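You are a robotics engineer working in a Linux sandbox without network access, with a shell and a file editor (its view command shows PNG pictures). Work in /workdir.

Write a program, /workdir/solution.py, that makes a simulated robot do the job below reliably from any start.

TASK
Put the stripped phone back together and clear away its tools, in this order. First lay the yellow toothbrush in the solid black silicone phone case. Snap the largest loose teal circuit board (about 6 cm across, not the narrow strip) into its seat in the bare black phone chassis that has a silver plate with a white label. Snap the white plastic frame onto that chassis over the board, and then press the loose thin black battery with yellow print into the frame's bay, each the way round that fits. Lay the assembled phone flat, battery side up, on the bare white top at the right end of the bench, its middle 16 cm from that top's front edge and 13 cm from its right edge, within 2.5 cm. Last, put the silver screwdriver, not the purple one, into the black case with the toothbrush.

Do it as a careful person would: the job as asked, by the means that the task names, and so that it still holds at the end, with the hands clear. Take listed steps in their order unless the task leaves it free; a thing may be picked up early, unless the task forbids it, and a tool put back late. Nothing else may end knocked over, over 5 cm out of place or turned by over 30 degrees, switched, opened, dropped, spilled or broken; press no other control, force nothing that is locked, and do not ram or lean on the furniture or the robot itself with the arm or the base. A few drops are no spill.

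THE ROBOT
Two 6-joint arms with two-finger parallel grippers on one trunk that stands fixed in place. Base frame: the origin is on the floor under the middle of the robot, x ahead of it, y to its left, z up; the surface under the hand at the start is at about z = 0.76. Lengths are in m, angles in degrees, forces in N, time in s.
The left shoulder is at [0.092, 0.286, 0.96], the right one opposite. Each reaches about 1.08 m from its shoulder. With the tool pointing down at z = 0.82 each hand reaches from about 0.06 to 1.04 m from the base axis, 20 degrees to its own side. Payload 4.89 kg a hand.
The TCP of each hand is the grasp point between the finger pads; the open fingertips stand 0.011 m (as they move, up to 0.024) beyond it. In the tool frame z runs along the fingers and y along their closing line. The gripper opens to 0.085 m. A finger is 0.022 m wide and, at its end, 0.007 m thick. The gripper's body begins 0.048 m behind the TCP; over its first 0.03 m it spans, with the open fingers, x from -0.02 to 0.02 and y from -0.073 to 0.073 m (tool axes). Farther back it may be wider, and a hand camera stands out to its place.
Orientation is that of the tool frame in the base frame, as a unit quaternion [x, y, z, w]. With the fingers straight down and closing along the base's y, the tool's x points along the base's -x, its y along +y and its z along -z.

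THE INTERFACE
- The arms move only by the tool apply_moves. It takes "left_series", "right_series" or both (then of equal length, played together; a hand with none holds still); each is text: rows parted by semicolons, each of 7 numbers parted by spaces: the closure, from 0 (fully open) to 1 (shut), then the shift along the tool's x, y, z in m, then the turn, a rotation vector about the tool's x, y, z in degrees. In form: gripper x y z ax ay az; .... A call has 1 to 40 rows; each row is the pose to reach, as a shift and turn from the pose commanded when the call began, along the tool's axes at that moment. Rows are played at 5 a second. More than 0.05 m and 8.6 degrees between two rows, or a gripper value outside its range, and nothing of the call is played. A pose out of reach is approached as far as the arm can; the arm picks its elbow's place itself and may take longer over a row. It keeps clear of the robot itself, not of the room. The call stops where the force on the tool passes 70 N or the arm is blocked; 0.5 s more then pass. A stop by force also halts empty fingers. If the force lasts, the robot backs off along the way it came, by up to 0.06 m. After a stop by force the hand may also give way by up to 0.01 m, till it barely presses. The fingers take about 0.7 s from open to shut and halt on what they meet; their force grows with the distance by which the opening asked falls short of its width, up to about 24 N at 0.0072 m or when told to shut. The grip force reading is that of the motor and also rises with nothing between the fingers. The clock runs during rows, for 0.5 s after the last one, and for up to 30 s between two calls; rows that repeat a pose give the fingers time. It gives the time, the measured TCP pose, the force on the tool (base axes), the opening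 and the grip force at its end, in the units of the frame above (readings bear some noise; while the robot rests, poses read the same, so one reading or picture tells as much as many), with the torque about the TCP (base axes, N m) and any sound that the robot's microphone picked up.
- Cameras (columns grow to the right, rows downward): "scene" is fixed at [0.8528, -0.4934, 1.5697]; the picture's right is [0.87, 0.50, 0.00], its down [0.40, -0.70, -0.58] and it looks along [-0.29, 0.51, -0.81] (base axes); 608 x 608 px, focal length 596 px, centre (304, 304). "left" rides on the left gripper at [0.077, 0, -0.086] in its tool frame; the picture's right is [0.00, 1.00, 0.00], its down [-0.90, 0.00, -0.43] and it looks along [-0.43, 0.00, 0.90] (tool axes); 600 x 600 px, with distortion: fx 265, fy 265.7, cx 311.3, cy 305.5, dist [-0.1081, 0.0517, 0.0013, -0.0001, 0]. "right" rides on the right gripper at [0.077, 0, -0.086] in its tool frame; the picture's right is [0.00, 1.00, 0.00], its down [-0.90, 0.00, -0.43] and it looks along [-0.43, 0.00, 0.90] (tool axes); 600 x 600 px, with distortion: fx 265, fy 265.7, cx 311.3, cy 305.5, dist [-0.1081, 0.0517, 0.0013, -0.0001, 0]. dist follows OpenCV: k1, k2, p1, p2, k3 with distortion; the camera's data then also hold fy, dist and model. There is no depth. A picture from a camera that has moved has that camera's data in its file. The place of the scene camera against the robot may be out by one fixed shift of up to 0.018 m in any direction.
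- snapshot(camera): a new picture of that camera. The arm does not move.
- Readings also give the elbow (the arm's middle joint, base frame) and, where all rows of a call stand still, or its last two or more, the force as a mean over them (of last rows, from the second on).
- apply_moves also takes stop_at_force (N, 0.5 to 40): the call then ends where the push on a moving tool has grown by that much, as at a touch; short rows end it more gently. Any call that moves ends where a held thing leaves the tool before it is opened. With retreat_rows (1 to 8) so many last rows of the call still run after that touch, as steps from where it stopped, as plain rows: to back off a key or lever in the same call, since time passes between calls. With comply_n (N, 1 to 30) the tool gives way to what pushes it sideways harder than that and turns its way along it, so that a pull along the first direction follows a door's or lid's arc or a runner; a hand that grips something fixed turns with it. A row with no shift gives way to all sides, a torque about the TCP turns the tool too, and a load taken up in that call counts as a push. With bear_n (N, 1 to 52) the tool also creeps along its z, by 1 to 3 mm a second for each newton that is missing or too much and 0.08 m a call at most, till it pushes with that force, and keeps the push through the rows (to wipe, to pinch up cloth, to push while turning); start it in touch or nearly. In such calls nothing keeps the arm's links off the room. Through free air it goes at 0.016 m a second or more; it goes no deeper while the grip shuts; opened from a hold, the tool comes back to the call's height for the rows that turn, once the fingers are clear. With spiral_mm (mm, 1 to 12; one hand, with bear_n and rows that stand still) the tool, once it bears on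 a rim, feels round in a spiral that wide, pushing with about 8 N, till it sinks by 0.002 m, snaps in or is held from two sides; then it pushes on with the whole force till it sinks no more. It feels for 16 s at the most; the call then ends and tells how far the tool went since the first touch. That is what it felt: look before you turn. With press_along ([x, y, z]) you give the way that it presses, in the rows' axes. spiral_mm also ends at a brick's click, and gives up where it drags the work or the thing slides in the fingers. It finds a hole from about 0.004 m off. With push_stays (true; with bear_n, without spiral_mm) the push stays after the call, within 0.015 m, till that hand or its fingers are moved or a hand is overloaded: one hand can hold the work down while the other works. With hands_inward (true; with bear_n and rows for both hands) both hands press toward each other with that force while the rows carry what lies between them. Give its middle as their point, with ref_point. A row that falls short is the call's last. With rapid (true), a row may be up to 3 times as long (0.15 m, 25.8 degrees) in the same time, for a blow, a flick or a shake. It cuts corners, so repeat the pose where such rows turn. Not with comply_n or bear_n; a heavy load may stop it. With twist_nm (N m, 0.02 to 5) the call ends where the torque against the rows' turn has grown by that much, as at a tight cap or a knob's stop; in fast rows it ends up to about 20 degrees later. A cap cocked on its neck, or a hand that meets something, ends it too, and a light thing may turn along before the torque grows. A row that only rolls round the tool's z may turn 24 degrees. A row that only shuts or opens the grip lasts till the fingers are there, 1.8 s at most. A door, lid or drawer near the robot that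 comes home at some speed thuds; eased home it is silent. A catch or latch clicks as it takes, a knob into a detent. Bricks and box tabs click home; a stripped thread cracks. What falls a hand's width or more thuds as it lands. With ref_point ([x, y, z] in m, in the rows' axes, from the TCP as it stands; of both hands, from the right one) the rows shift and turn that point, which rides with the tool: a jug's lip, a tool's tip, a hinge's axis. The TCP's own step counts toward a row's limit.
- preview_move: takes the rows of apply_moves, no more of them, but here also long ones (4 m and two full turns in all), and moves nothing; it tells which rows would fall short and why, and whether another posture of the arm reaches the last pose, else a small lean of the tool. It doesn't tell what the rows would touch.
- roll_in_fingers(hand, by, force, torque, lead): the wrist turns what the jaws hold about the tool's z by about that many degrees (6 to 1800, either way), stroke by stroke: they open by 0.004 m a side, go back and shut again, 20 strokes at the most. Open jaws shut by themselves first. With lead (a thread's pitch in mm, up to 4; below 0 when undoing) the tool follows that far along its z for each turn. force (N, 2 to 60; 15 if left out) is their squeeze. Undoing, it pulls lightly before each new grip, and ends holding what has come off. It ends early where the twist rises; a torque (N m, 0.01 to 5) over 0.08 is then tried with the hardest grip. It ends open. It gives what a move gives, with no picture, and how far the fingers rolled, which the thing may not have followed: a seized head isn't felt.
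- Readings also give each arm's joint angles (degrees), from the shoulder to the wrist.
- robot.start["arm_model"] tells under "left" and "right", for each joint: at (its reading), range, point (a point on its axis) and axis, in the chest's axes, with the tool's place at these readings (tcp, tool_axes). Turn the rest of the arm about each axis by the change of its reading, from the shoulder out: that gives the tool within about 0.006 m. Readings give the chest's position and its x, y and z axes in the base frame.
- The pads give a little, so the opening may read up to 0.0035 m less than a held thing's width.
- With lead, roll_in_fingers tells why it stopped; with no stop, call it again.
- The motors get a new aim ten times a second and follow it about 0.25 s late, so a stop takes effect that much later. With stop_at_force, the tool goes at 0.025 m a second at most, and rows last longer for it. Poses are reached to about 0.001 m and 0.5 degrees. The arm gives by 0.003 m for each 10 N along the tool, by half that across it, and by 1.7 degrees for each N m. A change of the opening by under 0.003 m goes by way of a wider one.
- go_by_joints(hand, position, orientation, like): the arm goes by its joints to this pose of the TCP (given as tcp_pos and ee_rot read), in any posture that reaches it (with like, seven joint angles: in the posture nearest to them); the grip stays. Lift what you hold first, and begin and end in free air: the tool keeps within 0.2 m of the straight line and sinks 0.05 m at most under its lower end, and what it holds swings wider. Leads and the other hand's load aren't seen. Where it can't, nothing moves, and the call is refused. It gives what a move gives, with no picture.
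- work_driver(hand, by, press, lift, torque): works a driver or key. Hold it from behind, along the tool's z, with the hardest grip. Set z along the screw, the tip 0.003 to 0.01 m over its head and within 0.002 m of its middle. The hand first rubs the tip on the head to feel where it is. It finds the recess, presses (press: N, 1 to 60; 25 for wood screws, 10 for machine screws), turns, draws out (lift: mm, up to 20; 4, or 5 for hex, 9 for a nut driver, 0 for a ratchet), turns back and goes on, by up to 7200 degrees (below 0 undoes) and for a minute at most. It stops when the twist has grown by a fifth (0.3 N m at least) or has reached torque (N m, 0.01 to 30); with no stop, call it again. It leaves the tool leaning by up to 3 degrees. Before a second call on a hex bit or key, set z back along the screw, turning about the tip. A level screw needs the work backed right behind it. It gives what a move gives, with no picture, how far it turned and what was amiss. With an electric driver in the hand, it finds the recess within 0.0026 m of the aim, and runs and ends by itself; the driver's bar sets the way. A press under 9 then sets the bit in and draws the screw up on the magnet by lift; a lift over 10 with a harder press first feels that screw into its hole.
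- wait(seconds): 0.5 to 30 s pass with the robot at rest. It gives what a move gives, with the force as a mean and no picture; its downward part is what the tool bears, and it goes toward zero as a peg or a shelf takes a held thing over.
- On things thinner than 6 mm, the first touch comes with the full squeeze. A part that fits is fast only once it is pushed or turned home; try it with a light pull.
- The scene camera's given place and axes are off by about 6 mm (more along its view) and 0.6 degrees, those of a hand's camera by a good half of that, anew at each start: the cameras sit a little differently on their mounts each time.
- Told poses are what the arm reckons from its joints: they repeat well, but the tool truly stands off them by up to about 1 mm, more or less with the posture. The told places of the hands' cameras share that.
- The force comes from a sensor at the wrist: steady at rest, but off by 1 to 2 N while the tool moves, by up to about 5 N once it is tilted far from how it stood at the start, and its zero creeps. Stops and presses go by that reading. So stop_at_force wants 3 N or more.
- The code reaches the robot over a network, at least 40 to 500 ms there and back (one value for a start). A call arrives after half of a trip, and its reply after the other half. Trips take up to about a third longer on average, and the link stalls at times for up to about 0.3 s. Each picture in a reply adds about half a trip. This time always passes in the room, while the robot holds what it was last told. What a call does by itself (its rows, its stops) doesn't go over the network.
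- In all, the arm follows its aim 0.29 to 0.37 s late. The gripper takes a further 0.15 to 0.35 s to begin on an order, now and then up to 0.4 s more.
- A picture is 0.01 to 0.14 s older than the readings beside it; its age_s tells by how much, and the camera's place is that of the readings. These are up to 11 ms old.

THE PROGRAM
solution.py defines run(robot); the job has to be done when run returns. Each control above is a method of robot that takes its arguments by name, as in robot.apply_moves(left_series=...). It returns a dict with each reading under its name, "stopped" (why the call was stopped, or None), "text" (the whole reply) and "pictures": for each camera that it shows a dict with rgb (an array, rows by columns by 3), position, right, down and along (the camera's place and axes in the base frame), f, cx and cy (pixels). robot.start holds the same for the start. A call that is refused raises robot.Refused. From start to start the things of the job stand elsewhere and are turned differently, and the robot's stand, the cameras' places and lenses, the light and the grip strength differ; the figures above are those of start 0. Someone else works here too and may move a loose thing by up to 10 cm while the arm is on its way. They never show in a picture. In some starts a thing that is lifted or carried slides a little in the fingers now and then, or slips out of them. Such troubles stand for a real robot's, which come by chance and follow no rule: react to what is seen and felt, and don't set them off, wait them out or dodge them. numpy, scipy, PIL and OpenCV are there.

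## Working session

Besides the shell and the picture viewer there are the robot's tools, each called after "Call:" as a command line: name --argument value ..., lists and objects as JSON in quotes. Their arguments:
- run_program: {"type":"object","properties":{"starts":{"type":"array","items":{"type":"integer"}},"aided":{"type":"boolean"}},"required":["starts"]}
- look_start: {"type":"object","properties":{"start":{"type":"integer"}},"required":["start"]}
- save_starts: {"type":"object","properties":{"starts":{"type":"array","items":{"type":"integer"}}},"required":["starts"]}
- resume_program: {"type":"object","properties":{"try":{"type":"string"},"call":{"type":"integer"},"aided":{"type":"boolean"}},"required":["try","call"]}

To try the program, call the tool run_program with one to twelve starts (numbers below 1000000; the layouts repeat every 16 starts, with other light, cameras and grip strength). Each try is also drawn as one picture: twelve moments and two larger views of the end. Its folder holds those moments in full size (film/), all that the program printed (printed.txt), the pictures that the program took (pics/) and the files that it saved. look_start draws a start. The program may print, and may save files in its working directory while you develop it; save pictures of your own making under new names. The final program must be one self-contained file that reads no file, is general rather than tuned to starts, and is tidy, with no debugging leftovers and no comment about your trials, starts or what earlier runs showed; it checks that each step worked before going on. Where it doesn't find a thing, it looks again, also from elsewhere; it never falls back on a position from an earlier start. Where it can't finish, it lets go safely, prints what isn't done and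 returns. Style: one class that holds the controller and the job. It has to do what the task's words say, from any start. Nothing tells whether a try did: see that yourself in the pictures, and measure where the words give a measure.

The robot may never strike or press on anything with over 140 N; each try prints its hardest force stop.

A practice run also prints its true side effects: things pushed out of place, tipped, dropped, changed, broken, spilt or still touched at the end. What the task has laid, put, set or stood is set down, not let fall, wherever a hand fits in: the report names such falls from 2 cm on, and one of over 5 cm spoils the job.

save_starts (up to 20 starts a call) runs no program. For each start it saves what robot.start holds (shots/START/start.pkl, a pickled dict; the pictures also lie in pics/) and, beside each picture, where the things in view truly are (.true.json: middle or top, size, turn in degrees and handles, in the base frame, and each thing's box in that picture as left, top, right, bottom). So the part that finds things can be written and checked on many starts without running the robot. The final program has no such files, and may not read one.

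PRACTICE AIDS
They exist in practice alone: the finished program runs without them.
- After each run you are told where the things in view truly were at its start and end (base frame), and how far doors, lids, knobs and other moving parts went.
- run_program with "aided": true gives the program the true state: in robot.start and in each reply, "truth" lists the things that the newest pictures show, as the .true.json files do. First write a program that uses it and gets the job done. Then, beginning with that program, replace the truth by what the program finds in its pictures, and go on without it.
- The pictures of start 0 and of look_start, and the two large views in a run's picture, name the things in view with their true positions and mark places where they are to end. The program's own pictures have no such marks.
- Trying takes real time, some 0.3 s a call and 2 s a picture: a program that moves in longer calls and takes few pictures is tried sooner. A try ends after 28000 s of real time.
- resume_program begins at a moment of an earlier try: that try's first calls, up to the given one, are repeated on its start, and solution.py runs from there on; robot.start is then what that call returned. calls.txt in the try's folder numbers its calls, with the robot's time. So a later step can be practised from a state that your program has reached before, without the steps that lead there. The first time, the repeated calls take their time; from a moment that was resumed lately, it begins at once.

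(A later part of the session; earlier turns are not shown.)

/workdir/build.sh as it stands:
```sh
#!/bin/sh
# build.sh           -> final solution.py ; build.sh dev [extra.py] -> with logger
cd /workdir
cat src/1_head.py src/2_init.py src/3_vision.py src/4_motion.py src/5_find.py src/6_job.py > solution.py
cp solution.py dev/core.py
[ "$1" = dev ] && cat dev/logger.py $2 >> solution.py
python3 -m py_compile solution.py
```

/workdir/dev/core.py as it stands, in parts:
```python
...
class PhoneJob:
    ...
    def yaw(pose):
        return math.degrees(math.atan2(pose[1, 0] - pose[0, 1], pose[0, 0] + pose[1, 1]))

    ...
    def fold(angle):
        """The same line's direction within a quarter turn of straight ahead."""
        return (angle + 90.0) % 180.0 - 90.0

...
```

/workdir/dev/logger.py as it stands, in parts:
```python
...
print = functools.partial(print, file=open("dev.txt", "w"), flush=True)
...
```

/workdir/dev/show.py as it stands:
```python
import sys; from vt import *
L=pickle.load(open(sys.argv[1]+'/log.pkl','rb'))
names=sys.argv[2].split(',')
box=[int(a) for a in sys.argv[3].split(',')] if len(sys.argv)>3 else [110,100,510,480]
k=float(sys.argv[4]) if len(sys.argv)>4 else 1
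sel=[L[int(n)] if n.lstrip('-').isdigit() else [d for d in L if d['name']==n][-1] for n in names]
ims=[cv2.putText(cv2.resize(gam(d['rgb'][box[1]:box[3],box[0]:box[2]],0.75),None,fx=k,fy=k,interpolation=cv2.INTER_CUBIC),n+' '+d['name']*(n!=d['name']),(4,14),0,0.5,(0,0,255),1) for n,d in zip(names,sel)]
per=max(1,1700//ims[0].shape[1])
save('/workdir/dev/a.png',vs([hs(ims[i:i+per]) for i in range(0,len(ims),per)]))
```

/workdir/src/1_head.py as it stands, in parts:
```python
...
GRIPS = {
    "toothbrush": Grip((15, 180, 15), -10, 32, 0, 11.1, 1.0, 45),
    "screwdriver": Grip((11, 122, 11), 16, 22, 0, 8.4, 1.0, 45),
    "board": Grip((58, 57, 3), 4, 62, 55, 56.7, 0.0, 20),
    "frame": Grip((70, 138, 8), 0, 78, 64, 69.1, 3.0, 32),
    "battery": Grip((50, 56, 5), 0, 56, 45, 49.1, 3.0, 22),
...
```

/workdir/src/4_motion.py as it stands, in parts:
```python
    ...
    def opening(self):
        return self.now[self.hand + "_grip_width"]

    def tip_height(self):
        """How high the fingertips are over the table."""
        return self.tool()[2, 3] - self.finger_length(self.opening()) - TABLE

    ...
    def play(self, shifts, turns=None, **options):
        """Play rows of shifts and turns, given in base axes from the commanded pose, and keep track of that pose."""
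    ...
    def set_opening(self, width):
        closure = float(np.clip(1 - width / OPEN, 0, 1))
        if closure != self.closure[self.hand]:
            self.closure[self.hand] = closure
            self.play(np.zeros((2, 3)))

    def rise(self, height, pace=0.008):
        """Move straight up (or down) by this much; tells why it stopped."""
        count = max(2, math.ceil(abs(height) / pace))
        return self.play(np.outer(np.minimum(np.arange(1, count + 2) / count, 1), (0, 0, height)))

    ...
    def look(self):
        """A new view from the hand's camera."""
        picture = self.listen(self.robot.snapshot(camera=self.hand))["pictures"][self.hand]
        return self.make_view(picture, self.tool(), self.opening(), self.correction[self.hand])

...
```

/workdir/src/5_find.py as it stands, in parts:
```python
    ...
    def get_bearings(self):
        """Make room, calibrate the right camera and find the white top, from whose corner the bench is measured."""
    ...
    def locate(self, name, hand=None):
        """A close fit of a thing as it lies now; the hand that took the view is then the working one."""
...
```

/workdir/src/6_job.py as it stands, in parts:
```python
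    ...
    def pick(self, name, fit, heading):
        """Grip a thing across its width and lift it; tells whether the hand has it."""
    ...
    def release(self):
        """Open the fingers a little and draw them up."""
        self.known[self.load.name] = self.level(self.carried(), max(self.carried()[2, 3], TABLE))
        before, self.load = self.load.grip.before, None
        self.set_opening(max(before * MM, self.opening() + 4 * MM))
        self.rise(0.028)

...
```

Call:
run_program --starts '[5,6,7,8,9,10,11,12]' --aided true

```text
start 5: the program ran to its end; ended at 407 s after 165 calls; force stops 0; side effects: black case was pushed out of place; phone plug was pushed out of place; keypad phone was pushed out of place; picture: runs/012_start5/film.png
truly, at the start (base frame, m): toothbrush middle [0.579, -0.024, 0.768], turned 19.0 degrees; black silicone case top [0.807, -0.086, 0.764], turned 140.0 degrees; phone chassis middle [0.793, 0.119, 0.763], turned -91.0 degrees; white side top top [0.71, -0.235, 0.76], turned -90.0 degrees; silver screwdriver middle [0.747, -0.044, 0.765], turned -63.0 degrees; large phone battery middle [0.732, 0.421, 0.783], turned -94.0 degrees; opened smartphone middle [0.743, 0.418, 0.782], turned -94.0 degrees; white tablet middle [0.74, 0.425, 0.773], turned -95.0 degrees; black tablet middle [0.753, 0.415, 0.764], turned -93.0 degrees; white phone frame middle [0.65, 0.24, 0.764], turned -90.0 degrees; phone battery middle [0.84, 0.24, 0.762], turned -90.0 degrees; spray button middle [0.859, -0.247, 0.963], slid to -0.0 (shut 0.0, open 0.005); small charging plug middle [0.727, -0.084, 0.763], turned 123.0 degrees; white spray head middle [0.859, -0.247, 0.857], turned -90.0 degrees; steel screw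 tray middle [0.625, 0.67, 0.766], turned -86.0 degrees; purple wire middle [0.874, 0.606, 0.762]
truly, at the end (base frame, m): toothbrush middle [0.579, -0.033, 0.768], turned 15.0 degrees; black silicone case top [0.895, -0.184, 0.763], turned 109.0 degrees; phone chassis middle [0.793, 0.119, 0.763], turned -91.0 degrees; white side top top [0.71, -0.235, 0.76], turned -90.0 degrees; silver screwdriver middle [0.866, -0.14, 0.765], turned -78.0 degrees; large phone battery middle [0.732, 0.421, 0.783], turned -94.0 degrees; steel screw tray middle [0.625, 0.67, 0.766], turned -86.0 degrees; white tablet middle [0.74, 0.425, 0.773], turned -95.0 degrees; opened smartphone middle [0.743, 0.418, 0.782], turned -94.0 degrees; white phone frame middle [0.65, 0.24, 0.764], turned -90.0 degrees; black tablet middle [0.753, 0.415, 0.764], turned -93.0 degrees; purple screwdriver middle [0.495, 0.776, 0.765], turned -86.0 degrees; purple screwdriver swivel cap middle [0.547, 0.783, 0.767], turned to 0.1 degrees (shut 0.0, open 360.0)
truly, parts that move: spray button slides from 0 (shut) to 5 (open) mm: -0 at the start, -0 to -0 on the way, -0 at the end; silver screwdriver swivel cap turns from 0 (shut) to 360 (open) degrees: -0 at the start, -25.1 to 0.1 on the way, 0.1 at the end; phone star key slides from 0 (shut) to 1 (open) mm: -0 at the start, -0 to -0 on the way, -0 at the end; phone seven key slides from 0 (shut) to 1 (open) mm: -0 at the start, -0 to -0 on the way, -0 at the end; phone four key slides from 0 (shut) to 1 (open) mm: -0 at the start, -0 to -0 on the way, -0 at the end; phone one key slides from 0 (shut) to 1 (open) mm: -0 at the start, -0 to -0 on the way, -0 at the end; home key flex turns from 0 (shut) to 80 (open) degrees: 0 at the start, 0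 to 0 on the way, 0 at the end; side power key slides from 0 (shut) to 0 (open) mm: -0 at the start, -0 to -0 on the way, -0 at the end
The toothbrush was put back.
The toothbrush was put back.
The toothbrush was put back.
Stopped, because the case was not found. Not done: lay the toothbrush in the case; snap the board into the chassis; snap the frame onto the chassis; press the battery into its bay; lay the phone on the white top; put the screwdriver in the case

start 6: the program ran to its end; ended at 466 s after 226 calls; force stops 0; side effects: none; picture: runs/012_start6/film.png
truly, at the start (base frame, m): toothbrush middle [0.656, 0.022, 0.768], turned -91.0 degrees; black silicone case top [0.857, -0.036, 0.764], turned 140.0 degrees; phone chassis middle [0.79, 0.203, 0.763], turned -91.0 degrees; white side top top [0.76, -0.185, 0.76], turned -90.0 degrees; silver screwdriver middle [0.797, 0.006, 0.765], turned -63.0 degrees; spray button middle [0.909, -0.197, 0.963], slid to -0.0 (shut 0.0, open 0.005); white phone frame middle [0.7, 0.29, 0.764], turned -90.0 degrees; white spray head middle [0.909, -0.197, 0.857], turned -90.0 degrees; large phone battery middle [0.782, 0.471, 0.783], turned -94.0 degrees; opened smartphone middle [0.793, 0.468, 0.782], turned -94.0 degrees; white tablet middle [0.79, 0.475, 0.773], turned -95.0 degrees; black tablet middle [0.803, 0.465, 0.764], turned -93.0 degrees; clear spray bottle middle [0.909, -0.197, 0.85], turned -90.0 degrees; small charging plug middle [0.777, -0.034, 0.763], turned 123.0 degrees; main circuit board middle [0.741, 0.131, 0.761], turned -91.0 degrees; phone battery middle [0.89, 0.29, 0.762], turned -90.0 degrees
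truly, at the end (base frame, m): toothbrush middle [0.862, 0.003, 0.775], turned -124.0 degrees; black silicone case top [0.86, -0.036, 0.764], turned 140.0 degrees; phone chassis middle [0.768, -0.189, 0.763], turned -90.0 degrees; white side top top [0.76, -0.185, 0.76], turned -90.0 degrees; silver screwdriver middle [0.864, -0.044, 0.769], turned 145.0 degrees; black tablet middle [0.803, 0.465, 0.764], turned -93.0 degrees
truly, parts that move: spray button slides from 0 (shut) to 5 (open) mm: -0 at the start, -0 to -0 on the way, -0 at the end; silver screwdriver swivel cap turns from 0 (shut) to 360 (open) degrees: -0 at the start, -58.1 to 0.4 on the way, -58.1 at the end; home key flex turns from 0 (shut) to 80 (open) degrees: 0 at the start, 0 to 0 on the way, 0 at the end; phone star key slides from 0 (shut) to 1 (open) mm: -0 at the start, -0 to -0 on the way, -0 at the end; phone seven key slides from 0 (shut) to 1 (open) mm: -0 at the start, -0 to -0 on the way, -0 at the end; home key flex turns from 0 (shut) to 80 (open) degrees: 0 at the start, 0 to 0 on the way, 0 at the end; side power key slides from 0 (shut) to 0 (open) mm: -0 at the start, -0 to -0 on the way, -0 at the end; phone one key slides from 0 (shut) to 1 (open) mm: -0 at the start, -0 to -0 on the way, -0 at the end

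start 7: the program ran to its end; ended at 448 s after 212 calls; force stops 0; side effects: none; picture: runs/012_start7/film.png
truly, at the start (base frame, m): toothbrush middle [0.635, 0.188, 0.768], turned 167.0 degrees; black silicone case top [0.857, -0.036, 0.764], turned 140.0 degrees; phone chassis middle [0.848, 0.182, 0.763], turned -91.0 degrees; white side top top [0.76, -0.185, 0.76], turned -90.0 degrees; silver screwdriver middle [0.797, 0.006, 0.765], turned -63.0 degrees; white phone frame middle [0.7, 0.29, 0.764], turned -90.0 degrees; main circuit board middle [0.741, 0.131, 0.761], turned -91.0 degrees; large phone battery middle [0.782, 0.471, 0.783], turned -94.0 degrees; opened smartphone middle [0.793, 0.468, 0.782], turned -94.0 degrees; white tablet middle [0.79, 0.475, 0.773], turned -95.0 degrees; black tablet middle [0.803, 0.465, 0.764], turned -93.0 degrees; phone battery middle [0.89, 0.29, 0.762], turned -90.0 degrees; charging port board middle [0.809, 0.083, 0.761], turned -112.0 degrees; spray button middle [0.909, -0.197, 0.963], slid to -0.0 (shut 0.0, open 0.005); white spray head middle [0.909, -0.197, 0.857], turned -90.0 degrees; small charging plug middle [0.777, -0.034, 0.763], turned 123.0 degrees
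truly, at the end (base frame, m): toothbrush middle [0.885, -0.032, 0.776], turned -129.0 degrees; black silicone case top [0.858, -0.04, 0.764], turned 143.0 degrees; phone chassis middle [0.767, -0.189, 0.763], turned -90.0 degrees; white side top top [0.76, -0.185, 0.76], turned -90.0 degrees; silver screwdriver middle [0.844, -0.031, 0.769], turned -43.0 degrees; large phone battery middle [0.782, 0.471, 0.783], turned -94.0 degrees; white tablet middle [0.79, 0.475, 0.773], turned -95.0 degrees; opened smartphone middle [0.793, 0.468, 0.782], turned -94.0 degrees; steel screw tray middle [0.675, 0.72, 0.766], turned -86.0 degrees; black tablet middle [0.803, 0.465, 0.764], turned -93.0 degrees
truly, parts that move: spray button slides from 0 (shut) to 5 (open) mm: -0 at the start, -0 to -0 on the way, -0 at the end; silver screwdriver swivel cap turns from 0 (shut) to 360 (open) degrees: -0 at the start, -7 to 0.1 on the way, -7 at the end; phone star key slides from 0 (shut) to 1 (open) mm: -0 at the start, -0 to -0 on the way, -0 at the end; phone seven key slides from 0 (shut) to 1 (open) mm: -0 at the start, -0 to -0 on the way, -0 at the end; phone four key slides from 0 (shut) to 1 (open) mm: -0 at the start, -0 to -0 on the way, -0 at the end; phone one key slides from 0 (shut) to 1 (open) mm: -0 at the start, -0 to -0 on the way, -0 at the end; home key flex turns from 0 (shut) to 80 (open) degrees: 0 at the start, 0 to 0 on the way, 0 at the end; side power key slides from 0 (shut) to 0 (open) mm: -0 at the start, -0 to -0 on the way, -0 at the end

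start 8: the program ran to its end; ended at 558 s after 243 calls; force stops 0; side effects: none; picture: runs/012_start8/film.png
truly, at the start (base frame, m): toothbrush middle [0.593, 0.029, 0.768], turned -133.0 degrees; black silicone case top [0.857, -0.086, 0.764], turned 140.0 degrees; phone chassis middle [0.863, 0.11, 0.763], turned -91.0 degrees; white side top top [0.76, -0.235, 0.76], turned -90.0 degrees; silver screwdriver middle [0.797, -0.044, 0.765], turned -63.0 degrees; spray button middle [0.909, -0.247, 0.963], slid to -0.0 (shut 0.0, open 0.005); white spray head middle [0.909, -0.247, 0.857], turned -90.0 degrees; clear spray bottle middle [0.909, -0.247, 0.85], turned -90.0 degrees; white phone frame middle [0.7, 0.24, 0.764], turned -90.0 degrees; large phone battery middle [0.782, 0.421, 0.783], turned -94.0 degrees; opened smartphone middle [0.793, 0.418, 0.782], turned -94.0 degrees; white tablet middle [0.79, 0.425, 0.773], turned -95.0 degrees; small charging plug middle [0.777, -0.084, 0.763], turned 123.0 degrees; black tablet middle [0.803, 0.415, 0.764], turned -93.0 degrees; black silicone case middle [0.857, -0.086, 0.768], turned 140.0 degrees; phone star key middle [0.946, -0.176, 0.772], slid to -0.0 (shut 0.0, open 0.001)
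truly, at the end (base frame, m): toothbrush middle [0.883, -0.084, 0.776], turned -130.0 degrees; black silicone case top [0.856, -0.09, 0.764], turned 141.0 degrees; phone chassis middle [0.767, -0.239, 0.763], turned -90.0 degrees; silver screwdriver middle [0.844, -0.083, 0.769], turned -47.0 degrees
truly, parts that move: spray button slides from 0 (shut) to 5 (open) mm: -0 at the start, -0 to -0 on the way, -0 at the end; phone star key slides from 0 (shut) to 1 (open) mm: -0 at the start, -0 to -0 on the way, -0 at the end; phone zero key slides from 0 (shut) to 1 (open) mm: -0 at the start, -0 to -0 on the way, -0 at the end; phone seven key slides from 0 (shut) to 1 (open) mm: -0 at the start, -0 to -0 on the way, -0 at the end; phone one key slides from 0 (shut) to 1 (open) mm: -0 at the start, -0 to -0 on the way, -0 at the end; silver screwdriver swivel cap turns from 0 (shut) to 360 (open) degrees: -0 at the start, -0 to 5.6 on the way, 0.1 at the end; phone call key slides from 0 (shut) to 1 (open) mm: -0 at the start, -0 to -0 on the way, -0 at the end; side power key slides from 0 (shut) to 0 (open) mm: -0 at the start, -0 to -0 on the way, -0 at the end

start 9: the program ran to its end; ended at 427 s after 192 calls; force stops 0; side effects: none; picture: runs/012_start9/film.png
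truly, at the start (base frame, m): toothbrush middle [0.584, -0.005, 0.768], turned 9.0 degrees; black silicone case top [0.857, -0.086, 0.764], turned 140.0 degrees; phone chassis middle [0.624, 0.134, 0.763], turned -91.0 degrees; white side top top [0.76, -0.235, 0.76], turned -90.0 degrees; silver screwdriver middle [0.797, -0.044, 0.765], turned -63.0 degrees; large phone battery middle [0.782, 0.421, 0.783], turned -94.0 degrees; opened smartphone middle [0.793, 0.418, 0.782], turned -94.0 degrees; white tablet middle [0.79, 0.425, 0.773], turned -95.0 degrees; white phone frame middle [0.7, 0.24, 0.764], turned -90.0 degrees; black tablet middle [0.803, 0.415, 0.764], turned -93.0 degrees; phone battery middle [0.89, 0.24, 0.762], turned -90.0 degrees; spray button middle [0.909, -0.247, 0.963], slid to -0.0 (shut 0.0, open 0.005); white spray head middle [0.909, -0.247, 0.857], turned -90.0 degrees; main circuit board middle [0.741, 0.081, 0.761], turned -91.0 degrees; sensor flex strip middle [0.975, 0.223, 0.762], turned -66.0 degrees; small charging plug middle [0.777, -0.084, 0.763], turned 123.0 degrees
truly, at the end (base frame, m): toothbrush middle [0.858, -0.112, 0.775], turned 56.0 degrees; black silicone case top [0.858, -0.086, 0.764], turned 145.0 degrees; phone chassis middle [0.768, -0.237, 0.763], turned -90.0 degrees; white side top top [0.76, -0.235, 0.76], turned -90.0 degrees; silver screwdriver middle [0.841, -0.076, 0.769], turned -45.0 degrees; large phone battery middle [0.782, 0.421, 0.783], turned -94.0 degrees; white tablet middle [0.79, 0.425, 0.773], turned -95.0 degrees; opened smartphone middle [0.793, 0.418, 0.782], turned -94.0 degrees; black tablet middle [0.803, 0.415, 0.764], turned -93.0 degrees
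truly, parts that move: spray button slides from 0 (shut) to 5 (open) mm: -0 at the start, -0 to -0 on the way, -0 at the end; silver screwdriver swivel cap turns from 0 (shut) to 360 (open) degrees: -0 at the start, -3.5 to -0 on the way, -3.5 at the end; home key flex turns from 0 (shut) to 80 (open) degrees: 0 at the start, 0 to 0 on the way, 0 at the end; phone star key slides from 0 (shut) to 1 (open) mm: -0 at the start, -0 to -0 on the way, -0 at the end; phone seven key slides from 0 (shut) to 1 (open) mm: -0 at the start, -0 to -0 on the way, -0 at the end; phone four key slides from 0 (shut) to 1 (open) mm: -0 at the start, -0 to -0 on the way, -0 at the end; home key flex turns from 0 (shut) to 80 (open) degrees: 0 at the start, 0 to 0 on the way, 0 at the end; side power key slides from 0 (shut) to 0 (open) mm: -0 at the start, -0 to -0 on the way, -0 at the end

start 10: the program ran to its end; ended at 287 s after 149 calls; force stops 0; side effects: none; picture: runs/012_start10/film.png
truly, at the start (base frame, m): toothbrush middle [0.578, 0.121, 0.768], turned -109.0 degrees; black silicone case top [0.857, -0.136, 0.764], turned 140.0 degrees; phone chassis middle [0.778, 0.104, 0.763], turned -91.0 degrees; white side top top [0.76, -0.285, 0.76], turned -90.0 degrees; silver screwdriver middle [0.797, -0.094, 0.765], turned -63.0 degrees; spray button middle [0.909, -0.297, 0.963], slid to -0.0 (shut 0.0, open 0.005); white spray head middle [0.909, -0.297, 0.857], turned -90.0 degrees; clear spray bottle middle [0.909, -0.297, 0.85], turned -90.0 degrees; small charging plug middle [0.777, -0.134, 0.763], turned 123.0 degrees; white phone frame middle [0.7, 0.19, 0.764], turned -90.0 degrees; black silicone case middle [0.856, -0.136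, 0.768], turned 140.0 degrees; large phone battery middle [0.782, 0.371, 0.783], turned -94.0 degrees; opened smartphone middle [0.793, 0.368, 0.782], turned -94.0 degrees; white tablet middle [0.79, 0.375, 0.773], turned -95.0 degrees; silver screwdriver swivel cap middle [0.847, -0.063, 0.766], turned to -0.0 degrees (shut 0.0, open 360.0); black tablet middle [0.803, 0.365, 0.764], turned -93.0 degrees
truly, at the end (base frame, m): toothbrush middle [0.882, -0.129, 0.776], turned -130.0 degrees; black silicone case top [0.856, -0.136, 0.764], turned 140.0 degrees; phone chassis middle [0.779, 0.083, 0.763], turned -90.0 degrees; white side top top [0.76, -0.285, 0.76], turned -90.0 degrees; silver screwdriver middle [0.797, -0.094, 0.765], turned -63.0 degrees; large phone battery middle [0.782, 0.371, 0.783], turned -94.0 degrees; white tablet middle [0.79, 0.375, 0.773], turned -95.0 degrees; opened smartphone middle [0.793, 0.368, 0.782], turned -94.0 degrees; black tablet middle [0.803, 0.365, 0.764], turned -93.0 degrees; white phone frame middle [0.7, 0.19, 0.764], turned -90.0 degrees
truly, parts that move: spray button slides from 0 (shut) to 5 (open) mm: -0 at the start, -0 to -0 on the way, -0 at the end; silver screwdriver swivel cap turns from 0 (shut) to 360 (open) degrees: -0 at the start, -0 to -0 on the way, -0 at the end; phone star key slides from 0 (shut) to 1 (open) mm: -0 at the start, -0 to -0 on the way, -0 at the end; phone seven key slides from 0 (shut) to 1 (open) mm: -0 at the start, -0 to -0 on the way, -0 at the end; phone zero key slides from 0 (shut) to 1 (open) mm: -0 at the start, -0 to -0 on the way, -0 at the end; home key flex turns from 0 (shut) to 80 (open) degrees: 0 at the start, 0 to 0 on the way, 0 at the end; side power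 key slides from 0 (shut) to 0 (open) mm: -0 at the start, -0 to -0 on the way, -0 at the end; home key flex turns from 0 (shut) to 80 (open) degrees: 0 at the start, 0 to 0 on the way, 0 at the end
The board was lost.
The board was lost.
The board was lost.
The board was lost.
The board was lost.
The board was lost.
The board was lost.
The board was lost.
Stopped, because the board did not snap in. Not done: snap the board into the chassis; snap the frame onto the chassis; press the battery into its bay; lay the phone on the white top; put the screwdriver in the case

start 11: the program ran to its end; ended at 411 s after 189 calls; force stops 0; side effects: none; picture: runs/012_start11/film.png
truly, at the start (base frame, m): toothbrush middle [0.486, -0.015, 0.768], turned -168.0 degrees; black silicone case top [0.757, -0.086, 0.764], turned 140.0 degrees; phone chassis middle [0.763, 0.11, 0.763], turned -91.0 degrees; white side top top [0.66, -0.235, 0.76], turned -90.0 degrees; silver screwdriver middle [0.697, -0.044, 0.765], turned -63.0 degrees; spray button middle [0.809, -0.247, 0.963], slid to -0.0 (shut 0.0, open 0.005); white spray head middle [0.809, -0.247, 0.857], turned -90.0 degrees; clear spray bottle middle [0.809, -0.247, 0.85], turned -90.0 degrees; large phone battery middle [0.682, 0.421, 0.783], turned -94.0 degrees; opened smartphone middle [0.693, 0.418, 0.782], turned -94.0 degrees; white phone frame middle [0.6, 0.24, 0.764], turned -90.0 degrees; white tablet middle [0.69, 0.425, 0.773], turned -95.0 degrees; phone star key middle [0.846, -0.176, 0.772], slid to -0.0 (shut 0.0, open 0.001); phone zero key middle [0.857, -0.186, 0.772], slid to -0.0 (shut 0.0, open 0.001); phone seven key middle [0.852, -0.169, 0.772], slid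 to -0.0 (shut 0.0, open 0.001); phone hash key middle [0.868, -0.195, 0.772], slid to -0.0 (shut 0.0, open 0.001)
truly, at the end (base frame, m): toothbrush middle [0.785, -0.08, 0.776], turned -130.0 degrees; black silicone case top [0.759, -0.088, 0.764], turned 141.0 degrees; phone chassis middle [0.669, -0.24, 0.763], turned -90.0 degrees; white side top top [0.66, -0.235, 0.76], turned -90.0 degrees; silver screwdriver middle [0.746, -0.078, 0.769], turned -46.0 degrees; large phone battery middle [0.682, 0.421, 0.783], turned -94.0 degrees; white tablet middle [0.69, 0.425, 0.773], turned -95.0 degrees; opened smartphone middle [0.693, 0.418, 0.782], turned -94.0 degrees; black tablet middle [0.703, 0.415, 0.764], turned -93.0 degrees; phone battery middle [0.647, -0.238, 0.766], turned -90.0 degrees; white phone frame middle [0.669, -0.24, 0.765], turned -90.0 degrees
truly, parts that move: spray button slides from 0 (shut) to 5 (open) mm: -0 at the start, -0 to -0 on the way, -0 at the end; phone star key slides from 0 (shut) to 1 (open) mm: -0 at the start, -0 to -0 on the way, -0 at the end; phone zero key slides from 0 (shut) to 1 (open) mm: -0 at the start, -0 to -0 on the way, -0 at the end; phone seven key slides from 0 (shut) to 1 (open) mm: -0 at the start, -0 to -0 on the way, -0 at the end; phone hash key slides from 0 (shut) to 1 (open) mm: -0 at the start, -0 to -0 on the way, -0 at the end; phone eight key slides from 0 (shut) to 1 (open) mm: -0 at the start, -0 to -0 on the way, -0 at the end; silver screwdriver swivel cap turns from 0 (shut) to 360 (open) degrees: -0 at the start, -2.6 to 0.6 on the way, -2.6 at the end; home key flex turns from 0 (shut) to 80 (open) degrees: 0 at the start, 0 to 0 on the way, 0 at the end

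start 12: the program ran to its end; ended at 417 s after 203 calls; force stops 0; side effects: none; picture: runs/012_start12/film.png
truly, at the start (base frame, m): toothbrush middle [0.671, -0.046, 0.768], turned -102.0 degrees; black silicone case top [0.857, -0.086, 0.764], turned 140.0 degrees; phone chassis middle [0.767, 0.151, 0.763], turned -91.0 degrees; white side top top [0.76, -0.235, 0.76], turned -90.0 degrees; silver screwdriver middle [0.797, -0.044, 0.765], turned -63.0 degrees; spray button middle [0.909, -0.247, 0.963], slid to -0.0 (shut 0.0, open 0.005); white spray head middle [0.909, -0.247, 0.857], turned -90.0 degrees; clear spray bottle middle [0.909, -0.247, 0.85], turned -90.0 degrees; white phone frame middle [0.7, 0.24, 0.764], turned -90.0 degrees; main circuit board middle [0.741, 0.081, 0.761], turned -91.0 degrees; small charging plug middle [0.777, -0.084, 0.763], turned 123.0 degrees; phone star key middle [0.946, -0.176, 0.772], slid to -0.0 (shut 0.0, open 0.001); large phone battery middle [0.782, 0.421, 0.783], turned -94.0 degrees; phone zero key middle [0.957, -0.186, 0.772], slid to -0.0 (shut 0.0, open 0.001); phone seven key middle [0.952, -0.169, 0.772], slid to -0.0 (shut 0.0, open 0.001); phone hash key middle [0.968, -0.195, 0.772], slid to -0.0 (shut 0.0, open 0.001)
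truly, at the end (base frame, m): toothbrush middle [0.885, -0.076, 0.776], turned -123.0 degrees; black silicone case top [0.862, -0.084, 0.764], turned 147.0 degrees; phone chassis middle [0.768, -0.239, 0.763], turned -90.0 degrees; white side top top [0.76, -0.235, 0.76], turned -90.0 degrees; silver screwdriver middle [0.846, -0.074, 0.769], turned -51.0 degrees; large phone battery middle [0.782, 0.421, 0.783], turned -94.0 degrees; white tablet middle [0.79, 0.425, 0.773], turned -95.0 degrees; opened smartphone middle [0.793, 0.418, 0.782], turned -94.0 degrees; black tablet middle [0.803, 0.415, 0.764], turned -93.0 degrees
truly, parts that move: spray button slides from 0 (shut) to 5 (open) mm: -0 at the start, -0 to -0 on the way, -0 at the end; phone star key slides from 0 (shut) to 1 (open) mm: -0 at the start, -0 to -0 on the way, -0 at the end; phone zero key slides from 0 (shut) to 1 (open) mm: -0 at the start, -0 to -0 on the way, -0 at the end; phone seven key slides from 0 (shut) to 1 (open) mm: -0 at the start, -0 to -0 on the way, -0 at the end; phone hash key slides from 0 (shut) to 1 (open) mm: -0 at the start, -0 to -0 on the way, -0 at the end; phone eight key slides from 0 (shut) to 1 (open) mm: -0 at the start, -0 to -0 on the way, -0 at the end; phone nine key slides from 0 (shut) to 1 (open) mm: -0 at the start, -0 to -0 on the way, -0 at the end; silver screwdriver swivel cap turns from 0 (shut) to 360 (open) degrees: -0 at the start, -0 to 10.1 on the way, 9.6 at the end
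The board was lost.
```

```bash
cd /workdir; sed -n '/LOCATED toothbrush/,/put back/p' runs/012_start5/dev.txt | head -24 | cut -c1-170; echo; grep -h "^TRUE" runs/012_start*/dev.txt | grep -v HELD | awk '{print}' | wc -l; for s in 5 6 7 8 9 10 11 12; do echo == $s; grep "^TRUE" runs/012_start$s/dev.txt | grep HELD | grep -v "tilt [012] \|tilt 8[89] \|tilt 90 " | cut -c1-150 | head -4; done
```

```text
LOCATED toothbrush  580.36  -24.01  0.01 yaw  -71.62 tilt 0.0 seen 1.00 score 0.71
   c25 55 r 571.1 -27.0 tip 41.3 yaw 18.4 gap 0.2 0.2 -0.1 0.0 w 85.2 Fz 0.9 g 0.1
   c26 57 r 571.1 -27.0 tip 28.6 yaw 18.4 gap 0.2 0.1 -0.2 0.0 w 32.0 Fz 1.0 g 0.1
   c27 59 r 571.1 -27.0 tip 7.0 yaw 18.4 gap 0.2 0.2 -0.0 0.0 w 32.0 Fz 0.5 g 0.2 6.0
   c28 63 r 571.1 -27.2 tip 0.1 yaw 18.4 gap 0.2 -0.1 5.1 0.0 w 32.0 Fz 1.2 g 0.0 3.0 TOUCH
   c29 64 r 571.1 -27.0 tip 1.4 yaw 18.4 gap 0.0 0.2 0.3 0.0 w 32.0 Fz 0.5 g 0.0
   c30 66 r 571.0 -27.0 tip 0.4 yaw 18.4 gap -0.1 0.2 0.2 0.0 w 11.2 Fz 0.7 g 41.8
   c31 69 r 570.8 -27.2 tip 45.2 yaw 18.4 gap -0.3 -0.1 -0.0 0.0 w 11.2 Fz -0.9 g 41.6
  P10 c32 check_load
TRUE toothbrush [0.579, -0.024, 0.768] 19.0 -> [0.579, -0.024, 0.813] 19.0 tilt 1 HELD
 HOLD toothbrush [  9.8  -0.  -24.6] yaw -90.0 tilt 0.2 moved [0. 0. 0.]
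   c33 74 r 798.8 -118.9 tip 45.1 yaw 50.3 gap -0.0 -0.2 -0.3 -0.2 w 11.2 Fz 0.1 g 41.9
  P11 c34 check_load
TRUE toothbrush [0.579, -0.024, 0.813] 19.0 -> [0.803, -0.114, 0.802] 50.0 tilt 23 HELD
TRUE silver screwdriver [0.747, -0.044, 0.765] -63.0 -> [0.82, -0.087, 0.765] -66.0 tilt 89 HELD
TRUE black silicone case [0.807, -0.086, 0.768] 140.0 -> [0.854, -0.126, 0.767] 118.0 tilt 1 HELD
 HOLD toothbrush [  9.8  -0.  -24.6] yaw -90.0 tilt 0.2 moved [0. 0. 0.]
 follow alone case  808.71  -88.14  0.51 yaw  138.32 tilt 0.2 seen 0.49 score 0.07
 sight case  853.83 -127.23 -0.12 yaw  117.75 tilt 0.1 seen 0.43 score 0.99
 follow case  853.83 -127.23 -0.12 yaw  117.75 tilt 0.1 seen 0.43 score 0.99
   c35 77 r 833.7 -154.9 tip 45.1 yaw 27.8 gap -0.7 -0.5 -0.3 -0.0 w 11.2 Fz -0.2 g 42.1
  P12 c36 check_load
TRUE toothbrush [0.803, -0.114, 0.802] 50.0 -> [0.839, -0.152, 0.802] 28.0 tilt 23 HELD
TRUE silver screwdriver [0.82, -0.087, 0.765] -66.0 -> [0.867, -0.14, 0.765] -77.0 tilt 89 HELD

85
== 5
TRUE toothbrush [0.579, -0.024, 0.813] 19.0 -> [0.803, -0.114, 0.802] 50.0 tilt 23 HELD
TRUE toothbrush [0.803, -0.114, 0.802] 50.0 -> [0.839, -0.152, 0.802] 28.0 tilt 23 HELD
== 6
TRUE white phone frame [0.7, 0.289, 0.796] -90.0 -> [0.791, 0.203, 0.792] -90.0 tilt 3 HELD
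TRUE white phone frame [0.791, 0.203, 0.792] -90.0 -> [0.792, 0.203, 0.773] -90.0 tilt 3 HELD
== 7
== 8
TRUE toothbrush [0.881, -0.081, 0.776] -129.0 -> [0.881, -0.084, 0.777] -129.0 tilt 4 HELD
== 9
== 10
== 11
== 12
TRUE main circuit board [0.79, 0.132, 0.766] -90.0 -> [0.79, 0.132, 0.785] -91.0 tilt 3 HELD
TRUE main circuit board [0.79, 0.132, 0.785] -91.0 -> [0.803, 0.15, 0.781] -91.0 tilt 3 HELD
TRUE main circuit board [0.803, 0.15, 0.781] -91.0 -> [0.804, 0.15, 0.77] -91.0 tilt 3 HELD
```

```bash
cd /workdir && sed -n '/LOCATED board/,$p' runs/012_start10/dev.txt | grep -v "follow alone\| sight\|inspect" | cut -c1-140 | head -44
```

```text
LOCATED board  741.32   30.53 -0.03 yaw  -90.90 tilt 0.0 seen 1.00 score 0.90
   c67 143 l 745.8 30.3 tip 41.4 yaw -0.9 gap 0.5 -0.2 0.0 -0.1 w 85.2 Fz 0.2 g 0.1
   c68 144 l 745.6 30.4 tip 33.7 yaw -1.0 gap 0.2 -0.0 -0.2 -0.1 w 62.4 Fz -0.1 g 0.0
   c69 147 l 745.3 30.8 tip 7.6 yaw -0.9 gap -0.0 0.3 0.5 -0.1 w 62.4 Fz 0.5 g 0.0 6.0
   c70 150 l 745.4 30.8 tip 0.6 yaw -1.0 gap 0.1 0.2 5.3 -0.1 w 62.4 Fz 0.6 g 0.2 3.0 TOUCH
   c71 152 l 745.5 30.8 tip 0.6 yaw -1.0 gap 0.1 0.0 1.3 -0.0 w 56.9 Fz 3.0 g 3.1
   c72 153 l 745.3 30.7 tip 19.1 yaw -1.0 gap -0.1 -0.1 -0.2 -0.0 w 56.9 Fz 0.0 g 3.5
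  P24 c73 check_load
TRUE main circuit board [0.741, 0.031, 0.761] -91.0 -> [0.74, 0.031, 0.78] -91.0 tilt 0 HELD
     load fit  740.90   30.24 18.60 yaw  -90.77 tilt 0.2 seen 0.82 score 0.81
     load fit  740.76   30.24 18.67 yaw  -90.43 tilt 1.3 seen 0.83 score 0.76
 HOLD board [ -4.4  -0.5 -19.9] yaw -89.7 tilt 0.2 moved [-0.2 -0.2  0.1]
   c74 156 l 817.9 101.8 tip 19.3 yaw -0.5 gap -1.6 -1.3 -0.8 0.1 w 55.2 Fz 0.1 g 0.1 stopped in ng left the tool; the commanded pose is now
The board was lost.
   c75 157 l 817.6 101.9 tip 31.9 yaw -0.5 gap -0.3 0.1 -0.3 0.0 w 55.2 Fz -0.1 g 0.2
   c76 159 l 868.0 101.9 tip 31.6 yaw -0.3 gap -0.5 0.8 -0.6 -0.3 w 55.2 Fz 0.0 g 0.1
   c77 160 l 868.0 101.8 tip 41.0 yaw -0.2 gap -0.4 0.5 -0.3 0.3 w 85.2 Fz 0.5 g 0.1
TRUE main circuit board [0.74, 0.031, 0.78] -91.0 -> [0.762, 0.053, 0.764] -90.0 tilt 6 
   c79 163 l 818.1 51.3 tip 41.9 yaw -0.2 gap -0.1 -0.1 0.5 0.3 w 85.2 Fz 0.8 g 0.1
LOCATED board  762.79   51.69  3.51 yaw  -90.23 tilt 6.6 seen 1.00 score 0.91
   c81 165 l 766.4 51.5 tip 41.5 yaw -0.3 gap -0.4 -0.2 0.1 -0.2 w 85.2 Fz 0.2 g 0.0
   c82 167 l 766.5 51.4 tip 33.8 yaw -0.3 gap -0.2 -0.2 -0.1 -0.2 w 62.4 Fz -0.2 g 0.1
   c83 169 l 766.9 51.8 tip 11.3 yaw -0.3 gap 0.1 0.1 0.7 -0.2 w 62.4 Fz 0.8 g 0.1 6.0
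   c84 172 l 766.9 51.7 tip 3.9 yaw -0.5 gap 0.1 -0.0 8.6 -0.2 w 62.4 Fz 1.4 g 0.1 3.0 TOUCH
   c85 174 l 766.9 51.7 tip 3.5 yaw -0.5 gap 0.0 0.0 1.2 -0.0 w 55.7 Fz 3.3 g 0.9
   c86 176 l 766.4 51.8 tip 22.1 yaw -0.5 gap -0.5 0.1 -0.1 0.0 w 55.2 Fz 0.3 g 0.0
The board was lost.
   c87 177 l 766.4 51.9 tip 32.1 yaw -0.5 gap -0.4 0.2 -0.2 0.0 w 55.2 Fz 0.2 g 0.0
   c88 178 l 817.7 52.2 tip 32.1 yaw -0.2 gap 0.5 0.7 -0.1 0.2 w 55.2 Fz 0.2 g 0.1
   c89 180 l 817.6 52.2 tip 41.3 yaw -0.1 gap 0.2 0.5 -0.1 0.2 w 85.2 Fz 0.3 g 0.0
LOCATED board  762.98   49.25  3.29 yaw  -90.54 tilt 6.3 seen 1.00 score 0.91
   c91 182 l 766.9 49.3 tip 41.3 yaw -0.5 gap -0.1 0.1 -0.1 0.1 w 85.2 Fz 0.4 g 0.1
   c92 184 l 767.0 49.3 tip 33.8 yaw -0.5 gap 0.0 0.1 -0.1 0.1 w 62.4 Fz 0.4 g 0.0
   c93 186 l 767.1 49.4 tip 10.9 yaw -0.5 gap 0.1 0.2 0.5 0.1 w 62.4 Fz 0.9 g 0.0 6.0
   c94 189 l 767.3 49.4 tip 3.7 yaw -0.5 gap 0.3 0.1 8.4 0.1 w 62.4 Fz 1.1 g 0.2 3.0 TOUCH
   c95 191 l 767.4 49.4 tip 3.5 yaw -0.5 gap 0.1 0.0 1.3 0.0 w 55.9 Fz 3.1 g 0.5
   c96 192 l 767.7 48.7 tip 22.2 yaw -0.5 gap 0.4 -0.7 0.1 0.0 w 55.7 Fz -0.3 g 0.1
The board was lost.
   c97 194 l 767.7 48.7 tip 32.3 yaw -0.5 gap 0.3 -0.5 0.1 0.0 w 55.7 Fz 0.2 g 0.1
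   c98 195 l 817.8 47.8 tip 32.1 yaw -0.5 gap -0.4 -0.1 -0.1 0.1 w 55.2 Fz 0.3 g 0.0
   c99 197 l 817.8 47.8 tip 41.4 yaw -0.5 gap -0.3 -0.1 0.0 0.1 w 85.2 Fz 0.1 g 0.0
TRUE phone chassis [0.778, 0.101, 0.763] -91.0 -> [0.778, 0.098, 0.763] -90.0 tilt 0 
TRUE main circuit board [0.762, 0.05, 0.764] -91.0 -> [0.762, 0.047, 0.764] -91.0 tilt 7 
LOCATED board  763.25   46.06  3.17 yaw  -90.45 tilt 6.3 seen 1.00 score 0.89
```

```bash
cd /workdir
cat > dev/x_balance.py <<'E'


def main(job):
    job.get_bearings()
    for name, key, alongs in (("toothbrush", "toothbrush", (-20, -10, -3, 3, 10, 17)), ("screwdriver", "silver screwdriver", (2, 9, 16, 23, 30))):
        for along in alongs:
            GRIPS[name] = GRIPS[name]._replace(along=along, lift=4)
            fit = job.locate(name)
            if not job.pick(name, fit, job.fold(job.yaw(fit.pose) + 90)):
                continue
            job.rise(-0.004)
            w = job.opening()
            job.set_opening(w - 0.0004)
            job.rise(0.018, pace=0.002)
            job.play(np.zeros((10, 3)))
            job.look()
            t = job.seen[key]
            print('BAL', name, along, 'w %.1f' % (w * 1000), 'g', job.now['right_finger_force'], 'P%d' % (len(job.log) - 1), t['centre'], t['tilt'], t['foot_top_z'], 'tip %.1f' % (job.tip_height() * 1000))
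            job.rise(-0.017, pace=0.002)
            job.release()
E
./build.sh dev dev/x_balance.py
```

```text
(no output)
```

Call:
run_program --starts '[5]' --aided true

```text
start 5: the program ran to its end; ended at 387 s after 194 calls; force stops 0; side effects: black case was pushed out of place; picture: runs/013_start5/film.png
truly, at the start (base frame, m): toothbrush middle [0.579, -0.024, 0.768], turned 19.0 degrees; black silicone case top [0.807, -0.086, 0.764], turned 140.0 degrees; phone chassis middle [0.793, 0.119, 0.763], turned -91.0 degrees; white side top top [0.71, -0.235, 0.76], turned -90.0 degrees; silver screwdriver middle [0.747, -0.044, 0.765], turned -63.0 degrees; large phone battery middle [0.732, 0.421, 0.783], turned -94.0 degrees; opened smartphone middle [0.743, 0.418, 0.782], turned -94.0 degrees; white tablet middle [0.74, 0.425, 0.773], turned -95.0 degrees; black tablet middle [0.753, 0.415, 0.764], turned -93.0 degrees; white phone frame middle [0.65, 0.24, 0.764], turned -90.0 degrees; phone battery middle [0.84, 0.24, 0.762], turned -90.0 degrees; spray button middle [0.859, -0.247, 0.963], slid to -0.0 (shut 0.0, open 0.005); small charging plug middle [0.727, -0.084, 0.763], turned 123.0 degrees; white spray head middle [0.859, -0.247, 0.857], turned -90.0 degrees; steel screw tray middle [0.625, 0.67, 0.766], turned -86.0 degrees; purple wire middle [0.874, 0.606, 0.762]
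truly, at the end (base frame, m): toothbrush middle [0.579, -0.028, 0.768], turned 20.0 degrees; black silicone case top [0.778, -0.102, 0.765], turned 99.0 degrees; phone chassis middle [0.793, 0.119, 0.763], turned -91.0 degrees; white side top top [0.71, -0.235, 0.76], turned -90.0 degrees; silver screwdriver middle [0.747, -0.045, 0.765], turned 124.0 degrees; silver screwdriver swivel cap middle [0.799, -0.016, 0.766], turned to 31.6 degrees (shut 0.0, open 360.0); small antenna board middle [0.805, 0.005, 0.761], turned -20.0 degrees; charging port board middle [0.759, 0.033, 0.761], turned -112.0 degrees; small charging plug middle [0.731, -0.079, 0.763], turned 117.0 degrees; black silicone case middle [0.778, -0.102, 0.769], turned 99.0 degrees; camera lens cover middle [0.882, 0.059, 0.762], turned -54.0 degrees; main circuit board middle [0.691, 0.081, 0.761], turned -91.0 degrees; spare microphone middle [0.924, -0.033, 0.761], turned -120.0 degrees; white charging cable middle [0.935, 0.027, 0.766]; phone call key middle [0.922, -0.146, 0.772], slid to -0.0 (shut 0.0, open 0.001); phone one key middle [0.914, -0.155, 0.772], slid to -0.0 (shut 0.0, open 0.001)
truly, parts that move: spray button slides from 0 (shut) to 5 (open) mm: -0 at the start, -0 to -0 on the way, -0 at the end; silver screwdriver swivel cap turns from 0 (shut) to 360 (open) degrees: -0 at the start, -0.4 to 31.6 on the way, 31.6 at the end; phone star key slides from 0 (shut) to 1 (open) mm: -0 at the start, -0 to -0 on the way, -0 at the end; phone seven key slides from 0 (shut) to 1 (open) mm: -0 at the start, -0 to -0 on the way, -0 at the end; phone four key slides from 0 (shut) to 1 (open) mm: -0 at the start, -0 to -0 on the way, -0 at the end; phone one key slides from 0 (shut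) to 1 (open) mm: -0 at the start, -0 to -0 on the way, -0 at the end; home key flex turns from 0 (shut) to 80 (open) degrees: 0 at the start, 0 to 0 on the way, 0 at the end; side power key slides from 0 (shut) to 0 (open) mm: -0 at the start, -0 to -0 on the way, -0 at the end
```

```bash
cd /workdir && grep BAL runs/013_start5/dev.txt; python3 dev/show.py runs/013_start5 $(grep BAL runs/013_start5/dev.txt | sed 's/.* P\([0-9]*\) .*/\1/' | paste -sd,) 240,40,380,520 1
```

```text
BAL toothbrush -20 w 11.2 g 0.5 P10 [0.579, -0.025, 0.781] 9 [0.76, 0.802] tip 17.7
BAL toothbrush -10 w 11.2 g 0.5 P13 [0.579, -0.025, 0.777] 6 [0.76, 0.794] tip 17.5
BAL toothbrush -3 w 10.8 g 0.5 P16 [0.578, -0.026, 0.783] 10 [0.759, 0.807] tip 18.1
BAL toothbrush 3 w 10.4 g 1.2 P19 [0.578, -0.027, 0.784] 11 [0.759, 0.808] tip 17.5
BAL toothbrush 10 w 10.4 g 1.8 P22 [0.578, -0.027, 0.785] 0 [0.777, 0.793] tip 17.4
BAL toothbrush 17 w 10.0 g 0.0 P25 [0.578, -0.028, 0.786] 0 [0.778, 0.793] tip 18.3
BAL screwdriver 2 w 8.4 g 2.1 P28 [0.747, -0.045, 0.783] 89 [0.777, 0.79] tip 19.0
BAL screwdriver 9 w 8.4 g 0.1 P31 [0.747, -0.046, 0.765] 89 [0.759, 0.771] tip 18.6
```

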